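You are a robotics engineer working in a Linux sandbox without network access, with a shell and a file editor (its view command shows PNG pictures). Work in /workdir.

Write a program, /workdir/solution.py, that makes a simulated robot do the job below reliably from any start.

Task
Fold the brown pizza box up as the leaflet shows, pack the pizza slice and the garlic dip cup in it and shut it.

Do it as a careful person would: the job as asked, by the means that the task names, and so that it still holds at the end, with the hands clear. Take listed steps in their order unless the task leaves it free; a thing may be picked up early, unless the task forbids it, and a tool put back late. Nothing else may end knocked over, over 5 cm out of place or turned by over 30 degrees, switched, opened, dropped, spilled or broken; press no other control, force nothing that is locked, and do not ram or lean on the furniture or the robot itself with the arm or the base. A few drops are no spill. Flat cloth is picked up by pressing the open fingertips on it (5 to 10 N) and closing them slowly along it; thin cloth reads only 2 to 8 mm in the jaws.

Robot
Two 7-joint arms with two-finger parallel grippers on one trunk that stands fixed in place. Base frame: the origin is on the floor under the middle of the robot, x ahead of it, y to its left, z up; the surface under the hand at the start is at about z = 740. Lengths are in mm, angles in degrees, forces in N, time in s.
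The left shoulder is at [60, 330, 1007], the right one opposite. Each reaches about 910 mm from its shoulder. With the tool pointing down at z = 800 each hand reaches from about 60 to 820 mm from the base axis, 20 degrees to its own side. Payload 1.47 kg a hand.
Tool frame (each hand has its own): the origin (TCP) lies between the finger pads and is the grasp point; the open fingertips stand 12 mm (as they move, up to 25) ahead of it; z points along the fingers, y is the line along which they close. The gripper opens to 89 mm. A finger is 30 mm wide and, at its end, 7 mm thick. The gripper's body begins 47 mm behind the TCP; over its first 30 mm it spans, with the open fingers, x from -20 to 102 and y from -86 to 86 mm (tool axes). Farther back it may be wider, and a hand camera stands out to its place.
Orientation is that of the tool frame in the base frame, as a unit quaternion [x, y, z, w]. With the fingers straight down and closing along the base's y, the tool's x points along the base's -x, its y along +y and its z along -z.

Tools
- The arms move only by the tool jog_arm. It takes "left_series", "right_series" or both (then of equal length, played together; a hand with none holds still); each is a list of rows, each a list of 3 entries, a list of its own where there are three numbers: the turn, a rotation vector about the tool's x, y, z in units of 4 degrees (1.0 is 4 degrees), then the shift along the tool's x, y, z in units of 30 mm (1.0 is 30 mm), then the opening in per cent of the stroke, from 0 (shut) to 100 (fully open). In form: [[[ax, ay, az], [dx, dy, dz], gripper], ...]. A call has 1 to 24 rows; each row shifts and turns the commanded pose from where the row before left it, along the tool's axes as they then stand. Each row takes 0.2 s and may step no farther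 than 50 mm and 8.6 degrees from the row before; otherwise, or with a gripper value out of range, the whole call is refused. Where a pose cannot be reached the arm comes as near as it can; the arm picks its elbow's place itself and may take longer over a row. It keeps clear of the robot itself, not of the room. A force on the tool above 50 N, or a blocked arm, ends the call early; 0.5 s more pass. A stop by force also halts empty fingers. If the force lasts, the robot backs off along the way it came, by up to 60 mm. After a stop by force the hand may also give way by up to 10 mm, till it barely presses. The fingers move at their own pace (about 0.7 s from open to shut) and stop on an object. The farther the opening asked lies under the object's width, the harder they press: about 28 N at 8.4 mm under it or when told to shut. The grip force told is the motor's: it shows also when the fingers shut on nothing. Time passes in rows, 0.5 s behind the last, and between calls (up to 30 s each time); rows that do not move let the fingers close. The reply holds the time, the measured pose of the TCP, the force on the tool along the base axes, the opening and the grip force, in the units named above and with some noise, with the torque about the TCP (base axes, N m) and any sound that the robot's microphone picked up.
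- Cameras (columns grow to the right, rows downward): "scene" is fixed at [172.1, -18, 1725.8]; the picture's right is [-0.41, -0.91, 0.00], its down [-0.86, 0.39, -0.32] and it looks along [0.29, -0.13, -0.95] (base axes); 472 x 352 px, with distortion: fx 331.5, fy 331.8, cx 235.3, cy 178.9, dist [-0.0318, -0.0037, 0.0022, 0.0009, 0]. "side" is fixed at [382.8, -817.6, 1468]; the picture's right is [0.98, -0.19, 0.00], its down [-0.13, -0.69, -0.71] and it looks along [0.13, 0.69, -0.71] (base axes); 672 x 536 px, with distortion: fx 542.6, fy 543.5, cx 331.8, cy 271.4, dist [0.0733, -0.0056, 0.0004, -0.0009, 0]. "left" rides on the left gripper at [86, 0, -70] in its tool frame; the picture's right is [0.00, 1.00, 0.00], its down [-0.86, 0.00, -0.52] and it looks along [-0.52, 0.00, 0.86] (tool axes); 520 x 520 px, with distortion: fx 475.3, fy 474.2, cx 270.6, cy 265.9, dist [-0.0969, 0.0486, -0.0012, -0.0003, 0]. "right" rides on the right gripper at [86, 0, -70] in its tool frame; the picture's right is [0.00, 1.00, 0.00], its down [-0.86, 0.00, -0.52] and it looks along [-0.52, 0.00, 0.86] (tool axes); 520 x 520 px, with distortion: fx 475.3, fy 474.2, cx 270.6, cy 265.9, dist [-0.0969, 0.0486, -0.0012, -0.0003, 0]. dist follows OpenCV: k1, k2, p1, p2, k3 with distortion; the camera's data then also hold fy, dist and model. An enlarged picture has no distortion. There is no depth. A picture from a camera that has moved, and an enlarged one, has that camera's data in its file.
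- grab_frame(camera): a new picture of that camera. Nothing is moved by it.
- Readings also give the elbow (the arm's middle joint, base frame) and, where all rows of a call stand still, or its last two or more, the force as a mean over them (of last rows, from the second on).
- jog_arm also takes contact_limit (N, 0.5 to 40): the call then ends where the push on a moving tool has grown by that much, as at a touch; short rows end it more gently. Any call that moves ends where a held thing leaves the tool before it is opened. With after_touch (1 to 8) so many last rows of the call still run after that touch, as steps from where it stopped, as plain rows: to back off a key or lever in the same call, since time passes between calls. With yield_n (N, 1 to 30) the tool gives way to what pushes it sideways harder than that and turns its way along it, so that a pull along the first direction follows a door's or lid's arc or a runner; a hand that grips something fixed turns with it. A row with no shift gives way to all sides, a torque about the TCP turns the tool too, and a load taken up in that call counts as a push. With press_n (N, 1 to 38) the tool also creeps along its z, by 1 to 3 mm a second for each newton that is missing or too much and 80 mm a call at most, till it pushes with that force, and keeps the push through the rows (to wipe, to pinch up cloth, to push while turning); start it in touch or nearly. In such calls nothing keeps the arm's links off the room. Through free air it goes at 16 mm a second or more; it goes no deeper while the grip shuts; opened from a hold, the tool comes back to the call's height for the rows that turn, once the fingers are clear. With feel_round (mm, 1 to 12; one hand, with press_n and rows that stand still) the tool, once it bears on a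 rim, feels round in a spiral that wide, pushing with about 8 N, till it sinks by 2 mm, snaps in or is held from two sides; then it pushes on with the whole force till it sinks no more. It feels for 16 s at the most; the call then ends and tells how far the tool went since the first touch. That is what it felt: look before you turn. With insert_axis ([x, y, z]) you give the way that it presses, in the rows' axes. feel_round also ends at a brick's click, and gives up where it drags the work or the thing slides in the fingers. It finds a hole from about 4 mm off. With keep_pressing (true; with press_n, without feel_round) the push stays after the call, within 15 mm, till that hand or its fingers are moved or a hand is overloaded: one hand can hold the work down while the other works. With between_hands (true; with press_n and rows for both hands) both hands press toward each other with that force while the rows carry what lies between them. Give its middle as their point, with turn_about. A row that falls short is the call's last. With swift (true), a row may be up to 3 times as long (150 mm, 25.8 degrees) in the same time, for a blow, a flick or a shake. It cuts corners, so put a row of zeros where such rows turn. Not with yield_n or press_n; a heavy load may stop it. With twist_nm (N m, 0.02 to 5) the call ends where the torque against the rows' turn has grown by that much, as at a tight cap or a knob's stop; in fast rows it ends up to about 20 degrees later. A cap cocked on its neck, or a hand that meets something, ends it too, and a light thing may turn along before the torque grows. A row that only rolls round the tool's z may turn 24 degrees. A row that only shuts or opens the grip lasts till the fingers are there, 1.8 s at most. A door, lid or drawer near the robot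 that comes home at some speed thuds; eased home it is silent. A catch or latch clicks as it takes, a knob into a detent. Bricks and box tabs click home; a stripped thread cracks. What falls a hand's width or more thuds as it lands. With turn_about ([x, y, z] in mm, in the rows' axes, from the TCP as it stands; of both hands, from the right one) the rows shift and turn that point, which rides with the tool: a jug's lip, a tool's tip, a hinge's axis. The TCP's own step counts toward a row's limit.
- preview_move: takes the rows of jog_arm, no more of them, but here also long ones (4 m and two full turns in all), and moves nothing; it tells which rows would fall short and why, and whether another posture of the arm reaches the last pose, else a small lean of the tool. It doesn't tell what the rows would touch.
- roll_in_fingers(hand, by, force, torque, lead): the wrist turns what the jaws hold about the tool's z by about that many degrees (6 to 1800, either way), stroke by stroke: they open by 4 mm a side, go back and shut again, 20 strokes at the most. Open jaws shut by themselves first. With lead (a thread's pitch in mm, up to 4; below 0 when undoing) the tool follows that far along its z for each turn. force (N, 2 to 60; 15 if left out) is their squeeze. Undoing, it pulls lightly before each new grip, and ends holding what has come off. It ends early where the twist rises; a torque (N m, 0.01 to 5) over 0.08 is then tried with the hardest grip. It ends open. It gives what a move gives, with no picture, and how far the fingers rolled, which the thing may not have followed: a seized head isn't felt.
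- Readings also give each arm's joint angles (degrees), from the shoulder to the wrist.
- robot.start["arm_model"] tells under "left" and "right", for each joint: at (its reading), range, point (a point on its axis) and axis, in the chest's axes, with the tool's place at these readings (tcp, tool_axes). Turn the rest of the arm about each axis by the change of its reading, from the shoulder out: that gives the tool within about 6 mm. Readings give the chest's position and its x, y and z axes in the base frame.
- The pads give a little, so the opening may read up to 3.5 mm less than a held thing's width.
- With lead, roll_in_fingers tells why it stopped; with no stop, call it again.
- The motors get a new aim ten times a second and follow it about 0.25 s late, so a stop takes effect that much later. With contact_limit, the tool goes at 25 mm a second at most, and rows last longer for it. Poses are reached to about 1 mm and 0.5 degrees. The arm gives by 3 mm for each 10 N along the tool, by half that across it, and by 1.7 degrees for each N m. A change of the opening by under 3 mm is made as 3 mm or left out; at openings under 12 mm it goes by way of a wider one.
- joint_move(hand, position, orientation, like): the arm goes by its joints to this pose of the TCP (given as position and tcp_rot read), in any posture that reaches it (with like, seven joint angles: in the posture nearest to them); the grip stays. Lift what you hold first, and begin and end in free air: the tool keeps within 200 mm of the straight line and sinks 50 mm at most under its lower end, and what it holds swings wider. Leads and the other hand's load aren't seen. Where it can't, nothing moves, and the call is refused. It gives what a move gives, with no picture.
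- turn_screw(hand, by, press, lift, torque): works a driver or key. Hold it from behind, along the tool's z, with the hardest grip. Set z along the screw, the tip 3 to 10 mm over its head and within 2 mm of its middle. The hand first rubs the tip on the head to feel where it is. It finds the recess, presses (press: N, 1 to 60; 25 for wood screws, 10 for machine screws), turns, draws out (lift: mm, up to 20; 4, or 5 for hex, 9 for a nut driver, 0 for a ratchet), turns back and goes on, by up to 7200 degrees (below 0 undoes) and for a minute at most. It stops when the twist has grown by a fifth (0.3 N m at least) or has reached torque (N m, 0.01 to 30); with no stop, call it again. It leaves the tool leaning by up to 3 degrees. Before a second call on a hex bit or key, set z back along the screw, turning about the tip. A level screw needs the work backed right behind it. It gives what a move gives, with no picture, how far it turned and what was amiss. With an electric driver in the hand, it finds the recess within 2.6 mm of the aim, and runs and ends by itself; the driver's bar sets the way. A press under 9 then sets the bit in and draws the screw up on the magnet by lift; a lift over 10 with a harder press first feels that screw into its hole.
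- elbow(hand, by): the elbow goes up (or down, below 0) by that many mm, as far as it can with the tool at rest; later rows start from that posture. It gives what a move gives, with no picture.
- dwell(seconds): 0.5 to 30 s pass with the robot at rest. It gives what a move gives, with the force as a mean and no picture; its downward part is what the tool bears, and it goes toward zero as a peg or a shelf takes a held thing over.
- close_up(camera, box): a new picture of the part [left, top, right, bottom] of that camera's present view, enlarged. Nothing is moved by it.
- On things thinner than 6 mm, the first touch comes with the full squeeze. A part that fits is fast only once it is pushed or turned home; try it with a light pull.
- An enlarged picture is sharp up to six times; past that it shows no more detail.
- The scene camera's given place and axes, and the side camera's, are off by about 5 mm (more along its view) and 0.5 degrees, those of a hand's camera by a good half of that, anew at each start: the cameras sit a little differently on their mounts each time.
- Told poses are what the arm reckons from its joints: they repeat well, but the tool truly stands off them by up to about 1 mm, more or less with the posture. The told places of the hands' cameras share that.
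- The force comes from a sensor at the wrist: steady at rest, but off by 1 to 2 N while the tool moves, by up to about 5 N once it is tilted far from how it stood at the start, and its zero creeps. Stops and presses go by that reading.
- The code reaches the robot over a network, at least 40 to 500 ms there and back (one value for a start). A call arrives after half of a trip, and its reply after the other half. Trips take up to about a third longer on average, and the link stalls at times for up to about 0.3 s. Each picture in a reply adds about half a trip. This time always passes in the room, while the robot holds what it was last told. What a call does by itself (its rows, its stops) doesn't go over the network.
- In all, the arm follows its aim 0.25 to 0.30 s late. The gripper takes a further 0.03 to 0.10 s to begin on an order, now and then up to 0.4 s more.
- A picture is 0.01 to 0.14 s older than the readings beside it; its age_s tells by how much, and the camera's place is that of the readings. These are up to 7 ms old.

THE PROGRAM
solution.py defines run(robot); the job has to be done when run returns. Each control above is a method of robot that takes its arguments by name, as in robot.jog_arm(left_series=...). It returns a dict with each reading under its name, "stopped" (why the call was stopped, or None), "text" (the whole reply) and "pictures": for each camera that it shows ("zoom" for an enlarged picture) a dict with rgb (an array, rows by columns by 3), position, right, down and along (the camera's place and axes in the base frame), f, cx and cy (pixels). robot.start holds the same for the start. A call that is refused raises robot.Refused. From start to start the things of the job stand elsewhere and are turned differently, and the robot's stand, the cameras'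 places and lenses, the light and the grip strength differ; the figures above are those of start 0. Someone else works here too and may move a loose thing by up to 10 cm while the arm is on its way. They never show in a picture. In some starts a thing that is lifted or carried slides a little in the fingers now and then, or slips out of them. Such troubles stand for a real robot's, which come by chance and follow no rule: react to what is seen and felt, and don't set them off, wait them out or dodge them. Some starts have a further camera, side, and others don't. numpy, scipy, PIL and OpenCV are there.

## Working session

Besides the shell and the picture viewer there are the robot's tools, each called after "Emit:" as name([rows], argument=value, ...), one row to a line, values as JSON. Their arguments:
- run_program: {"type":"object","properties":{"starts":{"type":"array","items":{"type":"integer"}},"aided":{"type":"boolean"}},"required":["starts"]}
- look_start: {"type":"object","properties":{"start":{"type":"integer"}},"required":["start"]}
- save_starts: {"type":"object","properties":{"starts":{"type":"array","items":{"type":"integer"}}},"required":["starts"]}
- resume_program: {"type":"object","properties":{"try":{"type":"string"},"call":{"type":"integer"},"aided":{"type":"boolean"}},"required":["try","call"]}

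Start 0 reads:
time_s: 0.0
left_position: [442.4, 136.5, 1035.9]
left_tcp_rot: [-0.001, 1.0, 0.0, 0.0]
left_wrist_force: [0.0, 0.0, 0.0]
left_torque: [0.0, 0.0, 0.0]
left_grip_width: 88.8
left_grip_force: 0.0
left_joint angles: [45.4, -10.2, -17.0, 116.0, -3.1, 73.8, -150.5]
left_elbow: [69.0, 343.1, 1304.0]
right_position: [426.4, -179.6, 1052.4]
right_tcp_rot: [0.0, 1.0, 0.0, 0.001]
right_wrist_force: [0.0, 0.0, 0.0]
right_torque: [0.0, 0.0, 0.0]
right_grip_width: 88.8
right_grip_force: 0.1
right_joint angles: [83.4, -27.5, -49.2, 118.7, -20.8, 80.7, -138.9]
right_elbow: [88.0, -439.0, 1283.0]
chest position: [0.1, -0.1, 1007.1]
chest axes: [[1.0, 0.0004, 0.0], [-0.0004, 1.0, 0.0], [0.0, 0.0, 1.0]]
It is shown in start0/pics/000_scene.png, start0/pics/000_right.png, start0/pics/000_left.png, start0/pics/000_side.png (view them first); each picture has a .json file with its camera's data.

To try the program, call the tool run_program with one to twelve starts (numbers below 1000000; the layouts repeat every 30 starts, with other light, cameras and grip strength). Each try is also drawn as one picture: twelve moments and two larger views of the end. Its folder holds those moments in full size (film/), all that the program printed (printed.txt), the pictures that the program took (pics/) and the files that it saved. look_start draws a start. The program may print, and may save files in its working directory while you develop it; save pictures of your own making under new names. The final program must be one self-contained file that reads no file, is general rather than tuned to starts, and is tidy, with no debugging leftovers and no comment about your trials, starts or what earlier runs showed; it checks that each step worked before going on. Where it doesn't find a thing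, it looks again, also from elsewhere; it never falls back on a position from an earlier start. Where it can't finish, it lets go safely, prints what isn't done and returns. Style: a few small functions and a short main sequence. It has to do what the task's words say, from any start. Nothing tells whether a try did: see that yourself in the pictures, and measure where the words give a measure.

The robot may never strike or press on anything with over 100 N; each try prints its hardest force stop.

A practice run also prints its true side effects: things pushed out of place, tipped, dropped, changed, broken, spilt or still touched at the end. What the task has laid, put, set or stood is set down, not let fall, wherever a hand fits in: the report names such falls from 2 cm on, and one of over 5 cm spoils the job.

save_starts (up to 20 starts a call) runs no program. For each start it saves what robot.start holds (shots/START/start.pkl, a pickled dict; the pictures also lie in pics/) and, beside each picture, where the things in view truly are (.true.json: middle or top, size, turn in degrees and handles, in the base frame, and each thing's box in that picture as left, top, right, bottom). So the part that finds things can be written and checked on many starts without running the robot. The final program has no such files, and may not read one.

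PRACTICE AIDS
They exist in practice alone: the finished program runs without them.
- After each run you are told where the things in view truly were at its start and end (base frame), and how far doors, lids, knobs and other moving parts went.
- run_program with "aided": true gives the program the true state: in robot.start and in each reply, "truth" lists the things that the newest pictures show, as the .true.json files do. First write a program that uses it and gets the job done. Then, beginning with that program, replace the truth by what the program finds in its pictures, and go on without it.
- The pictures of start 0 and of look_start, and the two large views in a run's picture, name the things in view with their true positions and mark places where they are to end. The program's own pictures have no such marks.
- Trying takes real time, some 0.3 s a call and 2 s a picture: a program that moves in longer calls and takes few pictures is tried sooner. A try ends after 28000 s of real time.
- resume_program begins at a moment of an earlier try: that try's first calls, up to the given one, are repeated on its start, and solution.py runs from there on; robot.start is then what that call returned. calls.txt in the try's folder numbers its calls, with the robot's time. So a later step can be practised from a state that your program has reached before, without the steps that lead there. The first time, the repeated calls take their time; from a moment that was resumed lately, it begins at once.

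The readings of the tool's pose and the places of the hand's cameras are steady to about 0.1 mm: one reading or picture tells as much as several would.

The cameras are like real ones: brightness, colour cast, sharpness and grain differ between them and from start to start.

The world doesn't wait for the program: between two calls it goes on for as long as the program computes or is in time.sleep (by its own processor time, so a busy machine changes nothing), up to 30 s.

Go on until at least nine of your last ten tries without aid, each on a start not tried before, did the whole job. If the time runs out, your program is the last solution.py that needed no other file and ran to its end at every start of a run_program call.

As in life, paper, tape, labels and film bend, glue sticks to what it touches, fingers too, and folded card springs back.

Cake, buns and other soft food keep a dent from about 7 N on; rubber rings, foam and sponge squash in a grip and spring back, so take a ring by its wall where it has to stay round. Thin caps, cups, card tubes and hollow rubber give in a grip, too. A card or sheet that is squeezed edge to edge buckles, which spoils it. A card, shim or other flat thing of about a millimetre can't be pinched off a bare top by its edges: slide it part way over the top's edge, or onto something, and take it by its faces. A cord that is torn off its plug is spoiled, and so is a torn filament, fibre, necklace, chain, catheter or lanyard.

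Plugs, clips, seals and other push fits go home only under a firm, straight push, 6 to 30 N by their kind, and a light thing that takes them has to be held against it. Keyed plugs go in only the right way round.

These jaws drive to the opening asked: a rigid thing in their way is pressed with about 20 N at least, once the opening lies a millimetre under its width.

```bash
cd /workdir; ls -laR . | head -50; cat start0/pics/*.json; nproc; free -g; python3 -V
```

```text
.:
total 16
drwxr-xr-x  4 agent agent 4096 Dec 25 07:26 .
drwxr-xr-x 22 root  root  4096 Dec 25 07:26 ..
drwxr-xr-x  2 agent agent 4096 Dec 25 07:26 pics
drwxr-xr-x  3 agent agent 4096 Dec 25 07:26 start0

./pics:
total 8
drwxr-xr-x 2 agent agent 4096 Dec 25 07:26 .
drwxr-xr-x 4 agent agent 4096 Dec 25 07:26 ..

./start0:
total 12
drwxr-xr-x 3 agent agent 4096 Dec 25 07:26 .
drwxr-xr-x 4 agent agent 4096 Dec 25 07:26 ..
drwxr-xr-x 2 agent agent 4096 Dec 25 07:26 pics

./start0/pics:
total 1368
drwxr-xr-x 2 agent agent   4096 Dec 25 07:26 .
drwxr-xr-x 3 agent agent   4096 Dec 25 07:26 ..
-rw-r--r-- 1 agent agent    273 Jan  1  1970 000_left.json
-rw-r--r-- 1 agent agent 297025 Jan  1  1970 000_left.png
-rw-r--r-- 1 agent agent    271 Jan  1  1970 000_right.json
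-rw-r--r-- 1 agent agent 312598 Jan  1  1970 000_right.png
-rw-r--r-- 1 agent agent    276 Jan  1  1970 000_scene.json
-rw-r--r-- 1 agent agent 285231 Jan  1  1970 000_scene.png
-rw-r--r-- 1 agent agent    276 Jan  1  1970 000_side.json
-rw-r--r-- 1 agent agent 471374 Jan  1  1970 000_side.png
{"position": [356.5, 135.8, 1105.5], "right": [-0.0019, 1.0, 0.0008], "down": [0.8557, 0.0012, 0.5176], "along": [0.5176, 0.0016, -0.8557], "f": 475.3, "cx": 270.6, "cy": 265.9, "fy": 474.2, "dist": [-0.0969, 0.0486, -0.0012, -0.0003, 0], "model": "radial", "age_s": 0.036}{"position": [339.7, -179.6, 1121.9], "right": [-0.0009, 1.0, 0.0006], "down": [0.855, 0.0005, 0.5187], "along": [0.5187, 0.001, -0.855], "f": 475.3, "cx": 270.6, "cy": 265.9, "fy": 474.2, "dist": [-0.0969, 0.0486, -0.0012, -0.0003, 0], "model": "radial", "age_s": 0.031}{"position": [172.1, -18.0, 1725.8], "right": [-0.4131, -0.9107, 0.0], "down": [-0.8626, 0.3913, -0.3206], "along": [0.2919, -0.1324, -0.9472], "f": 331.5, "cx": 235.3, "cy": 178.9, "fy": 331.8, "dist": [-0.0318, -0.0037, 0.0022, 0.0009, 0], "model": "radial", "age_s": 0.046}{"position": [382.8, -817.6, 1468.0], "right": [0.9823, -0.1871, 0.0], "down": [-0.1323, -0.6948, -0.7069], "along": [0.1322, 0.6944, -0.7073], "f": 542.6, "cx": 331.8, "cy": 271.4, "fy": 543.5, "dist": [0.0733, -0.0056, 0.0004, -0.0009, 0], "model": "radial", "age_s": 0.035}2
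               total        used        free      shared  buff/cache   available
Mem:               3           0           3           0           0           3
Swap:              0           0           0
Python 3.13.15
```

View /workdir/start0/pics/000_scene.png

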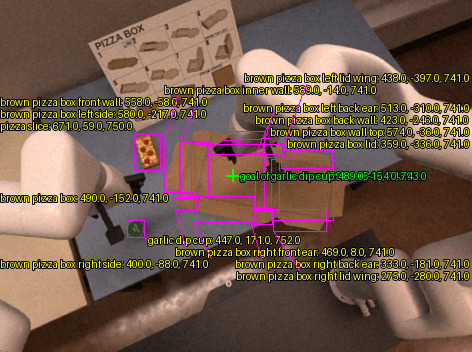

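View /workdir/start0/pics/000_side.png

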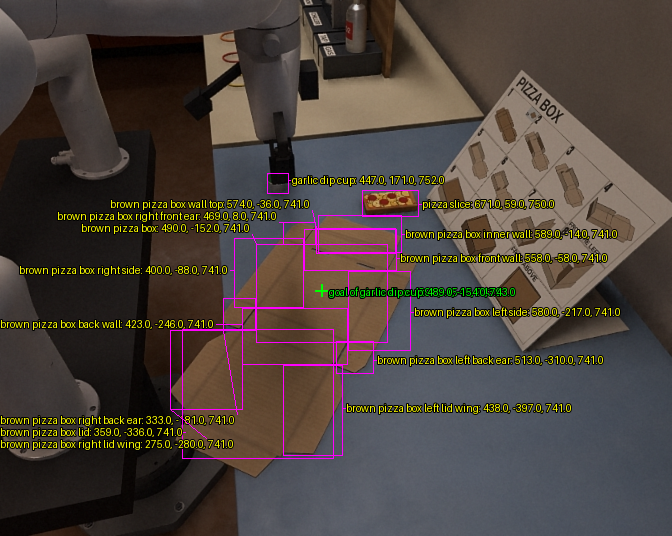

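View /workdir/start0/pics/000_left.png

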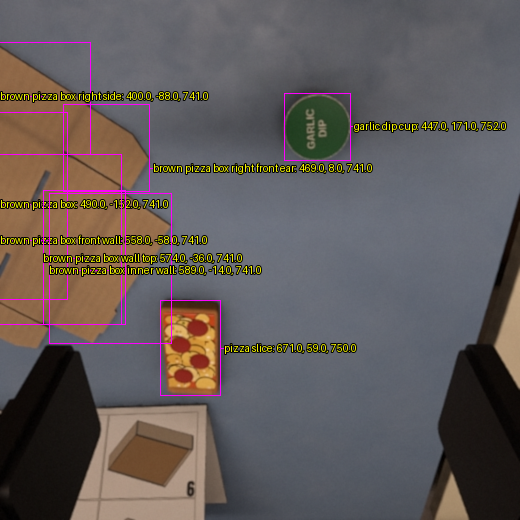

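View /workdir/start0/pics/000_right.png

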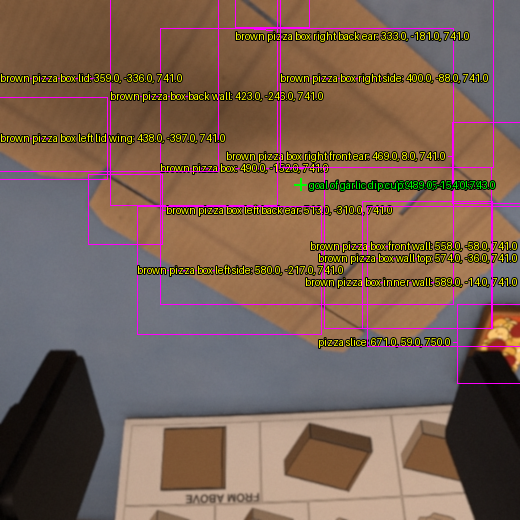

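Emit:
save_starts(starts=[0,1,2,3,4,5,6,7,8,9,10,11,12,13,14,15,16,17,18,19])

```text
shots/0: start.pkl, pics/000_scene.true.json, pics/000_right.true.json, pics/000_left.true.json, pics/000_side.true.json
shots/1: start.pkl, pics/000_scene.true.json, pics/000_right.true.json, pics/000_left.true.json, pics/000_side.true.json
shots/2: start.pkl, pics/000_scene.true.json, pics/000_right.true.json, pics/000_left.true.json, pics/000_side.true.json
shots/3: start.pkl, pics/000_scene.true.json, pics/000_right.true.json, pics/000_left.true.json, pics/000_side.true.json
shots/4: start.pkl, pics/000_scene.true.json, pics/000_right.true.json, pics/000_left.true.json, pics/000_side.true.json
shots/5: start.pkl, pics/000_scene.true.json, pics/000_right.true.json, pics/000_left.true.json, pics/000_side.true.json
shots/6: start.pkl, pics/000_scene.true.json, pics/000_right.true.json, pics/000_left.true.json, pics/000_side.true.json
shots/7: start.pkl, pics/000_scene.true.json, pics/000_right.true.json, pics/000_left.true.json, pics/000_side.true.json
shots/8: start.pkl, pics/000_scene.true.json, pics/000_right.true.json, pics/000_left.true.json, pics/000_side.true.json
shots/9: start.pkl, pics/000_scene.true.json, pics/000_right.true.json, pics/000_left.true.json, pics/000_side.true.json
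shots/10: start.pkl, pics/000_scene.true.json, pics/000_right.true.json, pics/000_left.true.json, pics/000_side.true.json
shots/11: start.pkl, pics/000_scene.true.json, pics/000_right.true.json, pics/000_left.true.json, pics/000_side.true.json
shots/12: start.pkl, pics/000_scene.true.json, pics/000_right.true.json, pics/000_left.true.json, pics/000_side.true.json
shots/13: start.pkl, pics/000_scene.true.json, pics/000_right.true.json, pics/000_left.true.json, pics/000_side.true.json
shots/14: start.pkl, pics/000_scene.true.json, pics/000_right.true.json, pics/000_left.true.json, pics/000_side.true.json
shots/15: start.pkl, pics/000_scene.true.json, pics/000_right.true.json, pics/000_left.true.json, pics/000_side.true.json
shots/16: start.pkl, pics/000_scene.true.json, pics/000_right.true.json, pics/000_left.true.json, pics/000_side.true.json
shots/17: start.pkl, pics/000_scene.true.json, pics/000_right.true.json, pics/000_left.true.json, pics/000_side.true.json
shots/18: start.pkl, pics/000_scene.true.json, pics/000_right.true.json, pics/000_left.true.json, pics/000_side.true.json
shots/19: start.pkl, pics/000_scene.true.json, pics/000_right.true.json, pics/000_left.true.json, pics/000_side.true.json
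```

Emit:
save_starts(starts=[20,21,22,23,24,25,26,27,28,29])

```text
shots/20: start.pkl, pics/000_scene.true.json, pics/000_right.true.json, pics/000_left.true.json, pics/000_side.true.json
shots/21: start.pkl, pics/000_scene.true.json, pics/000_right.true.json, pics/000_left.true.json, pics/000_side.true.json
shots/22: start.pkl, pics/000_scene.true.json, pics/000_right.true.json, pics/000_left.true.json, pics/000_side.true.json
shots/23: start.pkl, pics/000_scene.true.json, pics/000_right.true.json, pics/000_left.true.json, pics/000_side.true.json
shots/24: start.pkl, pics/000_scene.true.json, pics/000_right.true.json, pics/000_left.true.json, pics/000_side.true.json
shots/25: start.pkl, pics/000_scene.true.json, pics/000_right.true.json, pics/000_left.true.json, pics/000_side.true.json
shots/26: start.pkl, pics/000_scene.true.json, pics/000_right.true.json, pics/000_left.true.json, pics/000_side.true.json
shots/27: start.pkl, pics/000_scene.true.json, pics/000_right.true.json, pics/000_left.true.json, pics/000_side.true.json
shots/28: start.pkl, pics/000_scene.true.json, pics/000_right.true.json, pics/000_left.true.json, pics/000_side.true.json
shots/29: start.pkl, pics/000_scene.true.json, pics/000_right.true.json, pics/000_left.true.json, pics/000_side.true.json
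```

```bash
cd /workdir; ls -R shots/0; cat shots/0/pics/000_scene.true.json | python3 -m json.tool --compact | head -c 9000; python3 -c "
import pickle
d=pickle.load(open('shots/0/start.pkl','rb'))
for k,v in d.items():
    if k=='pictures':
        for c,p in v.items(): print(c,{a:(b.shape if hasattr(b,'shape') else b) for a,b in p.items()})
    else: print(k,v)
"
```

```text
shots/0:
pics
start.pkl

shots/0/pics:
000_left.json
000_left.png
000_left.true.json
000_right.json
000_right.png
000_right.true.json
000_scene.json
000_scene.png
000_scene.true.json
000_side.json
000_side.png
000_side.true.json
{"time_s":0.0,"things":[{"name":"brown pizza box","centre":[490.0,-152.0,741.0],"size":[173.0,183.0,3.0],"yaw":144.0,"tilt":0,"foot_top_z":[740.0,743.0],"box":[195,144,264,207]},{"name":"pizza slice","centre":[671.0,59.0,750.0],"size":[54.0,110.0,20.0],"yaw":-93.0,"tilt":0,"foot_top_z":[740.0,760.0],"box":[134,134,160,170]},{"name":"brown pizza box inside","top":[489.0,-154.0,743.0],"size":[146.0,146.0],"yaw":144.0},{"name":"garlic dip cup","centre":[447.0,171.0,752.0],"size":[48.0,48.0,24.0],"yaw":-176.0,"tilt":0,"foot_top_z":[740.0,764.0],"box":[127,220,144,237]},{"name":"brown pizza box back wall","centre":[423.0,-246.0,741.0],"moves":"turns","axis":[-0.81,0.58,0.0],"pivot":[437.0,-227.0,741.0],"now":-0.0,"shut_open":[90.0,0.0],"box":[255,154,279,210]},{"name":"brown pizza box right front ear","centre":[469.0,8.0,741.0],"handles":[[486.0,24.0,741.0]],"moves":"turns","axis":[0.81,-0.58,0.0],"pivot":[451.0,-16.0,741.0],"now":-0.0,"shut_open":[90.0,0.0],"box":[175,193,196,210]},{"name":"brown pizza box right back ear","centre":[333.0,-181.0,741.0],"handles":[[325.0,-201.0,741.0]],"moves":"turns","axis":[-0.81,0.58,0.0],"pivot":[349.0,-159.0,741.0],"now":0.0,"shut_open":[90.0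,0.0],"box":[251,208,272,224]},{"name":"brown pizza box right side","centre":[400.0,-88.0,741.0],"moves":"turns","axis":[0.58,0.81,0.0],"pivot":[420.0,-102.0,741.0],"now":0.0,"shut_open":[90.0,0.0],"box":[193,196,254,222]},{"name":"brown pizza box left back ear","centre":[513.0,-310.0,741.0],"handles":[[493.0,-321.0,741.0]],"moves":"turns","axis":[-0.81,0.58,0.0],"pivot":[529.0,-289.0,741.0],"now":0.0,"shut_open":[90.0,0.0],"box":[263,144,282,157]},{"name":"brown pizza box left side","centre":[580.0,-217.0,741.0],"moves":"turns","axis":[-0.58,-0.81,0.0],"pivot":[561.0,-203.0,741.0],"now":0.0,"shut_open":[90.0,0.0],"box":[209,131,264,154]},{"name":"brown pizza box lid","centre":[359.0,-336.0,741.0],"moves":"turns","axis":[-0.81,0.58,0.0],"pivot":[409.0,-266.0,741.0],"now":0.0,"shut_open":[90.0,0.0],"box":[271,159,333,220]},{"name":"brown pizza box front wall","centre":[558.0,-58.0,741.0],"moves":"turns","axis":[0.81,-0.58,0.0],"pivot":[544.0,-78.0,741.0],"now":-0.0,"shut_open":[90.0,0.0],"box":[180,142,208,196]},{"name":"brown pizza box right lid wing","centre":[275.0,-280.0,741.0],"handles":[[258.0,-281.0,741.0]],"moves":"turns","axis":[0.58,0.81,0.0],"pivot":[292.0,-288.0,741.0],"now":0.0,"shut_open":[90.0,0.0],"box":[273,209,326,231]},{"name":"brown pizza box inner wall","centre":[589.0,-14.0,741.0],"handles":[[599.0,-1.0,741.0]],"moves":"turns","axis":[0.81,-0.58,0.0],"pivot":[576.0,-33.0,741.0],"now":0.0,"shut_open":[90.0,0.0],"box":[164,141,191,192]},{"name":"brown pizza box wall top","centre":[574.0,-36.0,741.0],"moves":"turns","axis":[0.81,-0.58,0.0],"pivot":[572.0,-39.0,741.0],"now":-0.0,"shut_open":[90.0,0.0],"box":[179,142,193,192]},{"name":"brown pizza box left lid wing","centre":[438.0,-397.0,741.0],"handles":[[443.0,-414.0,741.0]],"moves":"turns","axis":[-0.58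,-0.81,0.0],"pivot":[425.0,-384.0,741.0],"now":0.0,"shut_open":[90.0,0.0],"box":[281,150,332,168]}]}
stopped None
text time_s: 0.0
left_position: [442.4, 136.5, 1035.9]
left_tcp_rot: [-0.001, 1.0, 0.0, 0.0]
left_wrist_force: [0.0, 0.0, 0.0]
left_torque: [0.0, 0.0, 0.0]
left_grip_width: 88.8
left_grip_force: 0.0
left_joint angles: [45.4, -10.2, -17.0, 116.0, -3.1, 73.8, -150.5]
left_elbow: [69.0, 343.1, 1304.0]
right_position: [426.4, -179.6, 1052.4]
right_tcp_rot: [0.0, 1.0, 0.0, 0.001]
right_wrist_force: [0.0, 0.0, 0.0]
right_torque: [0.0, 0.0, 0.0]
right_grip_width: 88.8
right_grip_force: 0.1
right_joint angles: [83.4, -27.5, -49.2, 118.7, -20.8, 80.7, -138.9]
right_elbow: [88.0, -439.0, 1283.0]
chest position: [0.1, -0.1, 1007.1]
chest axes: [[1.0, 0.0004, 0.0], [-0.0004, 1.0, 0.0], [0.0, 0.0, 1.0]]
time_s 0.0
left_position [442.4, 136.5, 1035.9]
left_tcp_rot [-0.001, 1.0, 0.0, 0.0]
left_wrist_force [0.0, 0.0, 0.0]
left_torque [0.0, 0.0, 0.0]
left_grip_width 88.8
left_grip_force 0.0
left_joint angles [45.4, -10.2, -17.0, 116.0, -3.1, 73.8, -150.5]
left_elbow [69.0, 343.1, 1304.0]
right_position [426.4, -179.6, 1052.4]
right_tcp_rot [0.0, 1.0, 0.0, 0.001]
right_wrist_force [0.0, 0.0, 0.0]
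right_torque [0.0, 0.0, 0.0]
right_grip_width 88.8
right_grip_force 0.1
right_joint angles [83.4, -27.5, -49.2, 118.7, -20.8, 80.7, -138.9]
right_elbow [88.0, -439.0, 1283.0]
chest position [0.1, -0.1, 1007.1]
chest axes [[1.0, 0.0004, 0.0], [-0.0004, 1.0, 0.0], [0.0, 0.0, 1.0]]
scene {'position': (3,), 'right': (3,), 'down': (3,), 'along': (3,), 'f': 331.5, 'cx': 235.3, 'cy': 178.9, 'fy': 331.8, 'dist': (5,), 'model': 'radial', 'age_s': 0.046, 'rgb': (352, 472, 3)}
right {'position': (3,), 'right': (3,), 'down': (3,), 'along': (3,), 'f': 475.3, 'cx': 270.6, 'cy': 265.9, 'fy': 474.2, 'dist': (5,), 'model': 'radial', 'age_s': 0.031, 'rgb': (520, 520, 3)}
left {'position': (3,), 'right': (3,), 'down': (3,), 'along': (3,), 'f': 475.3, 'cx': 270.6, 'cy': 265.9, 'fy': 474.2, 'dist': (5,), 'model': 'radial', 'age_s': 0.036, 'rgb': (520, 520, 3)}
side {'position': (3,), 'right': (3,), 'down': (3,), 'along': (3,), 'f': 542.6, 'cx': 331.8, 'cy': 271.4, 'fy': 543.5, 'dist': (5,), 'model': 'radial', 'age_s': 0.035, 'rgb': (536, 672, 3)}
arm_model {'left': {'at': [45.38, -10.21, -17.0, 116.02, -3.09, 73.77, -150.45], 'range': [[-175.0, 175.0], [-116.0, 118.0], [-175.0, 175.0], [-3.0, 181.0], [-175.0, 175.0], [-95.0, 178.0], [-175.0, 175.0]], 'point': [[60.0, 330.0, 0.0], [60.0, 330.0, 0.0], [23.5, 367.0, 288.4], [69.2, 342.6, 297.3], [376.3, 173.6, 275.9], [376.3, 173.6, 275.9], [442.4, 136.2, 178.9]], 'axis': [[0.0, 0.0, -1.0], [0.7118, 0.7024, 0.0], [0.1245, -0.1261, -0.9842], [0.4785, 0.8765, -0.0518], [-0.8357, 0.4728, 0.2794], [0.4924, 0.8704, 0.0], [-0.0001, 0.0, 1.0]], 'slides': [False, False, False, False, False, False, False], 'tcp': [442.4, 136.2, 29.1], 'tool_axes': [[-1.0, -0.0009, -0.0001], [-0.0009, 1.0, 0.0], [0.0001, 0.0, -1.0]]}, 'right': {'at': [83.37, -27.51, -49.19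, 118.7, -20.81, 80.67, -138.89], 'range': [[-175.0, 175.0], [-116.0, 118.0], [-175.0, 175.0], [-3.0, 181.0], [-175.0, 175.0], [-95.0, 178.0], [-175.0, 175.0]], 'point': [[60.0, -330.0, 0.0], [60.0, -330.0, 0.0], [44.4, -464.4, 259.9], [87.4, -438.8, 275.7], [368.9, -229.6, 292.1], [368.9, -229.6, 292.1], [426.4, -179.7, 195.1]], 'axis': [[0.0, 0.0, 1.0], [-0.9933, 0.1154, 0.0], [-0.0533, -0.4588, 0.8869], [-0.5717, 0.7423, 0.3496], [0.7438, 0.6487, -0.1611], [-0.6575, 0.7535, -0.0011], [0.0015, -0.0002, -1.0]], 'slides': [False, False, False, False, False, False, False], 'tcp': [426.6, -179.7, 45.3], 'tool_axes': [[-1.0, 0.0001, -0.0015], [0.0001, 1.0, -0.0002], [0.0015, -0.0002, -1.0]]}}
```

```bash
cd /workdir; cat > summ.py <<'E'
import json,pickle,glob,numpy as np
for s in range(30):
    d=pickle.load(open(f'shots/{s}/start.pkl','rb'))
    T={}
    for f in glob.glob(f'shots/{s}/pics/*.true.json'):
        for t in json.load(open(f))['things']: T[t['name']]=t
    other=[n for n in T if not n.startswith('brown pizza box') and n not in('pizza slice','garlic dip cup')]
    b=T['brown pizza box'];p=T.get('pizza slice');c=T.get('garlic dip cup')
    print(s,list(d['pictures']), 'box',b['centre'],b['size'],b['yaw'],'in',T['brown pizza box inside']['size'],'| slice',p and (p['centre'],p['size'],p['yaw']),'| cup',c and (c['centre'],c['size']),other, d['chest position'])
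E
python3 summ.py
python3 - <<'E'
import cv2,numpy as np
ims=[cv2.imread(f'/workdir/shots/{s}/pics/000_scene.png') for s in range(30)]
print(set(i.shape for i in ims))
for k in range(3):
    rows=[np.hstack([cv2.resize(i,(472,352)) for i in ims[k*12+r*4:k*12+r*4+4]]+[np.zeros((352,472,3),np.uint8)]*(4-len(ims[k*12+r*4:k*12+r*4+4]))) for r in range(3) if ims[k*12+r*4:k*12+r*4+4]]
    cv2.imwrite(f'/workdir/pics/m{k}.png',np.vstack(rows))
E
```

```text
0 ['scene', 'right', 'left', 'side'] box [490.0, -152.0, 741.0] [173.0, 183.0, 3.0] 144.0 in [146.0, 146.0] | slice ([671.0, 59.0, 750.0], [54.0, 110.0, 20.0], -93.0) | cup ([447.0, 171.0, 752.0], [48.0, 48.0, 24.0]) [] [0.1, -0.1, 1007.1]
1 ['scene', 'right', 'left', 'side'] box [450.0, -114.0, 741.0] [173.0, 183.0, 3.0] 177.0 in [146.0, 146.0] | slice ([629.0, 47.0, 750.0], [54.0, 110.0, 20.0], 40.0) | cup ([530.0, 166.0, 752.0], [48.0, 48.0, 24.0]) [] [-0.0, 0.1, 1007.1]
2 ['scene', 'right', 'left', 'side'] box [523.0, -254.0, 741.0] [173.0, 183.0, 3.0] 180.0 in [146.0, 146.0] | slice ([547.0, 105.0, 750.0], [54.0, 110.0, 20.0], -133.0) | cup ([598.0, -4.0, 752.0], [48.0, 48.0, 24.0]) [] [-0.0, -0.1, 1006.9]
3 ['scene', 'right', 'left', 'side'] box [522.0, -240.0, 741.0] [173.0, 183.0, 3.0] -168.0 in [146.0, 146.0] | slice ([549.0, 148.0, 750.0], [54.0, 110.0, 20.0], -11.0) | cup ([389.0, 4.0, 752.0], [48.0, 48.0, 24.0]) [] [0.0, -0.0, 1007.0]
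4 ['scene', 'right', 'left', 'side'] box [471.0, -180.0, 741.0] [173.0, 183.0, 3.0] 167.0 in [146.0, 146.0] | slice ([548.0, 257.0, 750.0], [54.0, 110.0, 20.0], 53.0) | cup ([502.0, 82.0, 752.0], [48.0, 48.0, 24.0]) [] [-0.0, 0.2, 1007.0]
5 ['scene', 'right', 'left', 'side'] box [492.0, -248.0, 741.0] [173.0, 183.0, 3.0] 173.0 in [146.0, 146.0] | slice ([702.0, 68.0, 750.0], [54.0, 110.0, 20.0], 36.0) | cup ([407.0, 78.0, 752.0], [48.0, 48.0, 24.0]) ['pizza box leaflet'] [0.0, 0.1, 1006.9]
6 ['scene', 'right', 'left', 'side'] box [478.0, -62.0, 741.0] [173.0, 183.0, 3.0] 173.0 in [146.0, 146.0] | slice ([576.0, 300.0, 750.0], [54.0, 110.0, 20.0], 146.0) | cup ([412.0, 248.0, 752.0], [48.0, 48.0, 24.0]) [] [0.1, -0.1, 1007.1]
7 ['scene', 'right', 'left', 'side'] box [405.0, 31.0, 741.0] [173.0, 183.0, 3.0] -154.0 in [146.0, 146.0] | slice ([632.0, 328.0, 750.0], [54.0, 110.0, 20.0], -101.0) | cup ([461.0, 267.0, 752.0], [48.0, 48.0, 24.0]) ['pizza box leaflet'] [-0.1, 0.1, 1007.1]
8 ['scene', 'right', 'left', 'side'] box [514.0, -96.0, 741.0] [173.0, 183.0, 3.0] -165.0 in [146.0, 146.0] | slice ([538.0, 156.0, 750.0], [54.0, 110.0, 20.0], 108.0) | cup ([488.0, 259.0, 752.0], [48.0, 48.0, 24.0]) [] [-0.0, -0.0, 1007.2]
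9 ['scene', 'right', 'left', 'side'] box [532.0, -98.0, 741.0] [173.0, 183.0, 3.0] 156.0 in [146.0, 146.0] | slice ([679.0, 131.0, 750.0], [54.0, 110.0, 20.0], -132.0) | cup ([510.0, 240.0, 752.0], [48.0, 48.0, 24.0]) [] [0.1, 0.1, 1006.9]
10 ['scene', 'right', 'left', 'side'] box [619.0, -76.0, 741.0] [173.0, 183.0, 3.0] -172.0 in [146.0, 146.0] | slice ([577.0, 204.0, 750.0], [54.0, 110.0, 20.0], 7.0) | cup ([476.0, 120.0, 752.0], [48.0, 48.0, 24.0]) [] [0.0, -0.2, 1007.0]
11 ['scene', 'right', 'left', 'side'] box [503.0, -161.0, 741.0] [173.0, 183.0, 3.0] 167.0 in [146.0, 146.0] | slice ([543.0, 119.0, 750.0], [54.0, 110.0, 20.0], 180.0) | cup ([413.0, 119.0, 752.0], [48.0, 48.0, 24.0]) [] [-0.1, 0.1, 1007.0]
12 ['scene', 'right', 'left', 'side'] box [456.0, -120.0, 741.0] [173.0, 183.0, 3.0] 170.0 in [146.0, 146.0] | slice ([573.0, 193.0, 750.0], [54.0, 110.0, 20.0], -77.0) | cup ([404.0, 149.0, 752.0], [48.0, 48.0, 24.0]) [] [-0.0, 0.1, 1007.0]
13 ['scene', 'right', 'left', 'side'] box [369.0, -182.0, 741.0] [173.0, 183.0, 3.0] -178.0 in [146.0, 146.0] | slice ([493.0, 158.0, 750.0], [54.0, 110.0, 20.0], 92.0) | cup ([434.0, 63.0, 752.0], [48.0, 48.0, 24.0]) ['pizza box leaflet'] [-0.1, -0.1, 1007.1]
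14 ['scene', 'right', 'left', 'side'] box [474.0, -7.0, 741.0] [173.0, 183.0, 3.0] -165.0 in [146.0, 146.0] | slice ([651.0, 331.0, 750.0], [54.0, 110.0, 20.0], -4.0) | cup ([382.0, 245.0, 752.0], [48.0, 48.0, 24.0]) [] [-0.1, 0.1, 1007.1]
15 ['scene', 'right', 'left', 'side'] box [414.0, -158.0, 741.0] [173.0, 183.0, 3.0] -177.0 in [146.0, 146.0] | slice ([549.0, 188.0, 750.0], [54.0, 110.0, 20.0], 13.0) | cup ([412.0, 173.0, 752.0], [48.0, 48.0, 24.0]) ['pizza box leaflet'] [0.1, 0.1, 1006.9]
16 ['scene', 'right', 'left', 'side'] box [379.0, -266.0, 741.0] [173.0, 183.0, 3.0] -158.0 in [146.0, 146.0] | slice ([502.0, 76.0, 750.0], [54.0, 110.0, 20.0], 127.0) | cup ([334.0, 21.0, 752.0], [48.0, 48.0, 24.0]) [] [-0.2, -0.2, 1007.0]
17 ['scene', 'right', 'left', 'side'] box [489.0, -157.0, 741.0] [173.0, 183.0, 3.0] -169.0 in [146.0, 146.0] | slice ([537.0, 212.0, 750.0], [54.0, 110.0, 20.0], -137.0) | cup ([374.0, 197.0, 752.0], [48.0, 48.0, 24.0]) ['pizza box leaflet'] [0.2, -0.1, 1007.0]
18 ['scene', 'right', 'left', 'side'] box [516.0, -165.0, 741.0] [173.0, 183.0, 3.0] 144.0 in [146.0, 146.0] | slice ([494.0, 156.0, 750.0], [54.0, 110.0, 20.0], 133.0) | cup ([467.0, 281.0, 752.0], [48.0, 48.0, 24.0]) [] [-0.0, -0.1, 1007.0]
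19 ['scene', 'right', 'left', 'side'] box [484.0, -18.0, 741.0] [173.0, 183.0, 3.0] -179.0 in [146.0, 146.0] | slice ([528.0, 315.0, 750.0], [54.0, 110.0, 20.0], 83.0) | cup ([536.0, 229.0, 752.0], [48.0, 48.0, 24.0]) [] [0.1, -0.1, 1007.1]
20 ['scene', 'right', 'left', 'side'] box [449.0, -111.0, 741.0] [173.0, 183.0, 3.0] 161.0 in [146.0, 146.0] | slice ([546.0, 120.0, 750.0], [54.0, 110.0, 20.0], -83.0) | cup ([363.0, 241.0, 752.0], [48.0, 48.0, 24.0]) [] [0.1, -0.1, 1007.0]
21 ['scene', 'right', 'left', 'side'] box [356.0, -142.0, 741.0] [173.0, 183.0, 3.0] -165.0 in [146.0, 146.0] | slice ([467.0, 212.0, 750.0], [54.0, 110.0, 20.0], 87.0) | cup ([337.0, 178.0, 752.0], [48.0, 48.0, 24.0]) [] [0.0, -0.0, 1007.1]
22 ['scene', 'right', 'left', 'side'] box [515.0, -68.0, 741.0] [173.0, 183.0, 3.0] 170.0 in [146.0, 146.0] | slice ([648.0, 172.0, 750.0], [54.0, 110.0, 20.0], 39.0) | cup ([421.0, 157.0, 752.0], [48.0, 48.0, 24.0]) [] [-0.0, -0.1, 1007.0]
23 ['scene', 'right', 'left', 'side'] box [433.0, -188.0, 741.0] [173.0, 183.0, 3.0] 176.0 in [146.0, 146.0] | slice ([540.0, 57.0, 750.0], [54.0, 110.0, 20.0], -127.0) | cup ([441.0, 182.0, 752.0], [48.0, 48.0, 24.0]) [] [0.3, -0.1, 1006.8]
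24 ['scene', 'right', 'left', 'side'] box [457.0, -84.0, 741.0] [173.0, 183.0, 3.0] 170.0 in [146.0, 146.0] | slice ([422.0, 181.0, 750.0], [54.0, 110.0, 20.0], 168.0) | cup ([628.0, 233.0, 752.0], [48.0, 48.0, 24.0]) ['pizza box leaflet'] [0.0, -0.1, 1007.0]
25 ['scene', 'right', 'left', 'side'] box [447.0, -214.0, 741.0] [173.0, 183.0, 3.0] 155.0 in [146.0, 146.0] | slice ([594.0, 136.0, 750.0], [54.0, 110.0, 20.0], 146.0) | cup ([419.0, 87.0, 752.0], [48.0, 48.0, 24.0]) ['pizza box leaflet'] [0.2, -0.1, 1006.9]
26 ['scene', 'right', 'left', 'side'] box [388.0, -192.0, 741.0] [173.0, 183.0, 3.0] -173.0 in [146.0, 146.0] | slice ([365.0, 185.0, 750.0], [54.0, 110.0, 20.0], 151.0) | cup ([536.0, 110.0, 752.0], [48.0, 48.0, 24.0]) [] [-0.0, 0.0, 1006.9]
27 ['scene', 'right', 'left', 'side'] box [457.0, 50.0, 741.0] [173.0, 183.0, 3.0] 155.0 in [146.0, 146.0] | slice ([727.0, 180.0, 750.0], [54.0, 110.0, 20.0], -34.0) | cup ([488.0, 358.0, 752.0], [48.0, 48.0, 24.0]) [] [-0.1, -0.1, 1006.9]
28 ['scene', 'right', 'left', 'side'] box [488.0, 40.0, 741.0] [173.0, 183.0, 3.0] 175.0 in [146.0, 146.0] | slice ([776.0, 80.0, 750.0], [54.0, 110.0, 20.0], -74.0) | cup ([593.0, 333.0, 752.0], [48.0, 48.0, 24.0]) [] [-0.1, 0.1, 1007.0]
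29 ['scene', 'right', 'left', 'side'] box [534.0, -169.0, 741.0] [173.0, 183.0, 3.0] -161.0 in [146.0, 146.0] | slice ([541.0, 122.0, 750.0], [54.0, 110.0, 20.0], -45.0) | cup ([679.0, 32.0, 752.0], [48.0, 48.0, 24.0]) [] [0.0, 0.1, 1006.9]
{(352, 472, 3)}
```

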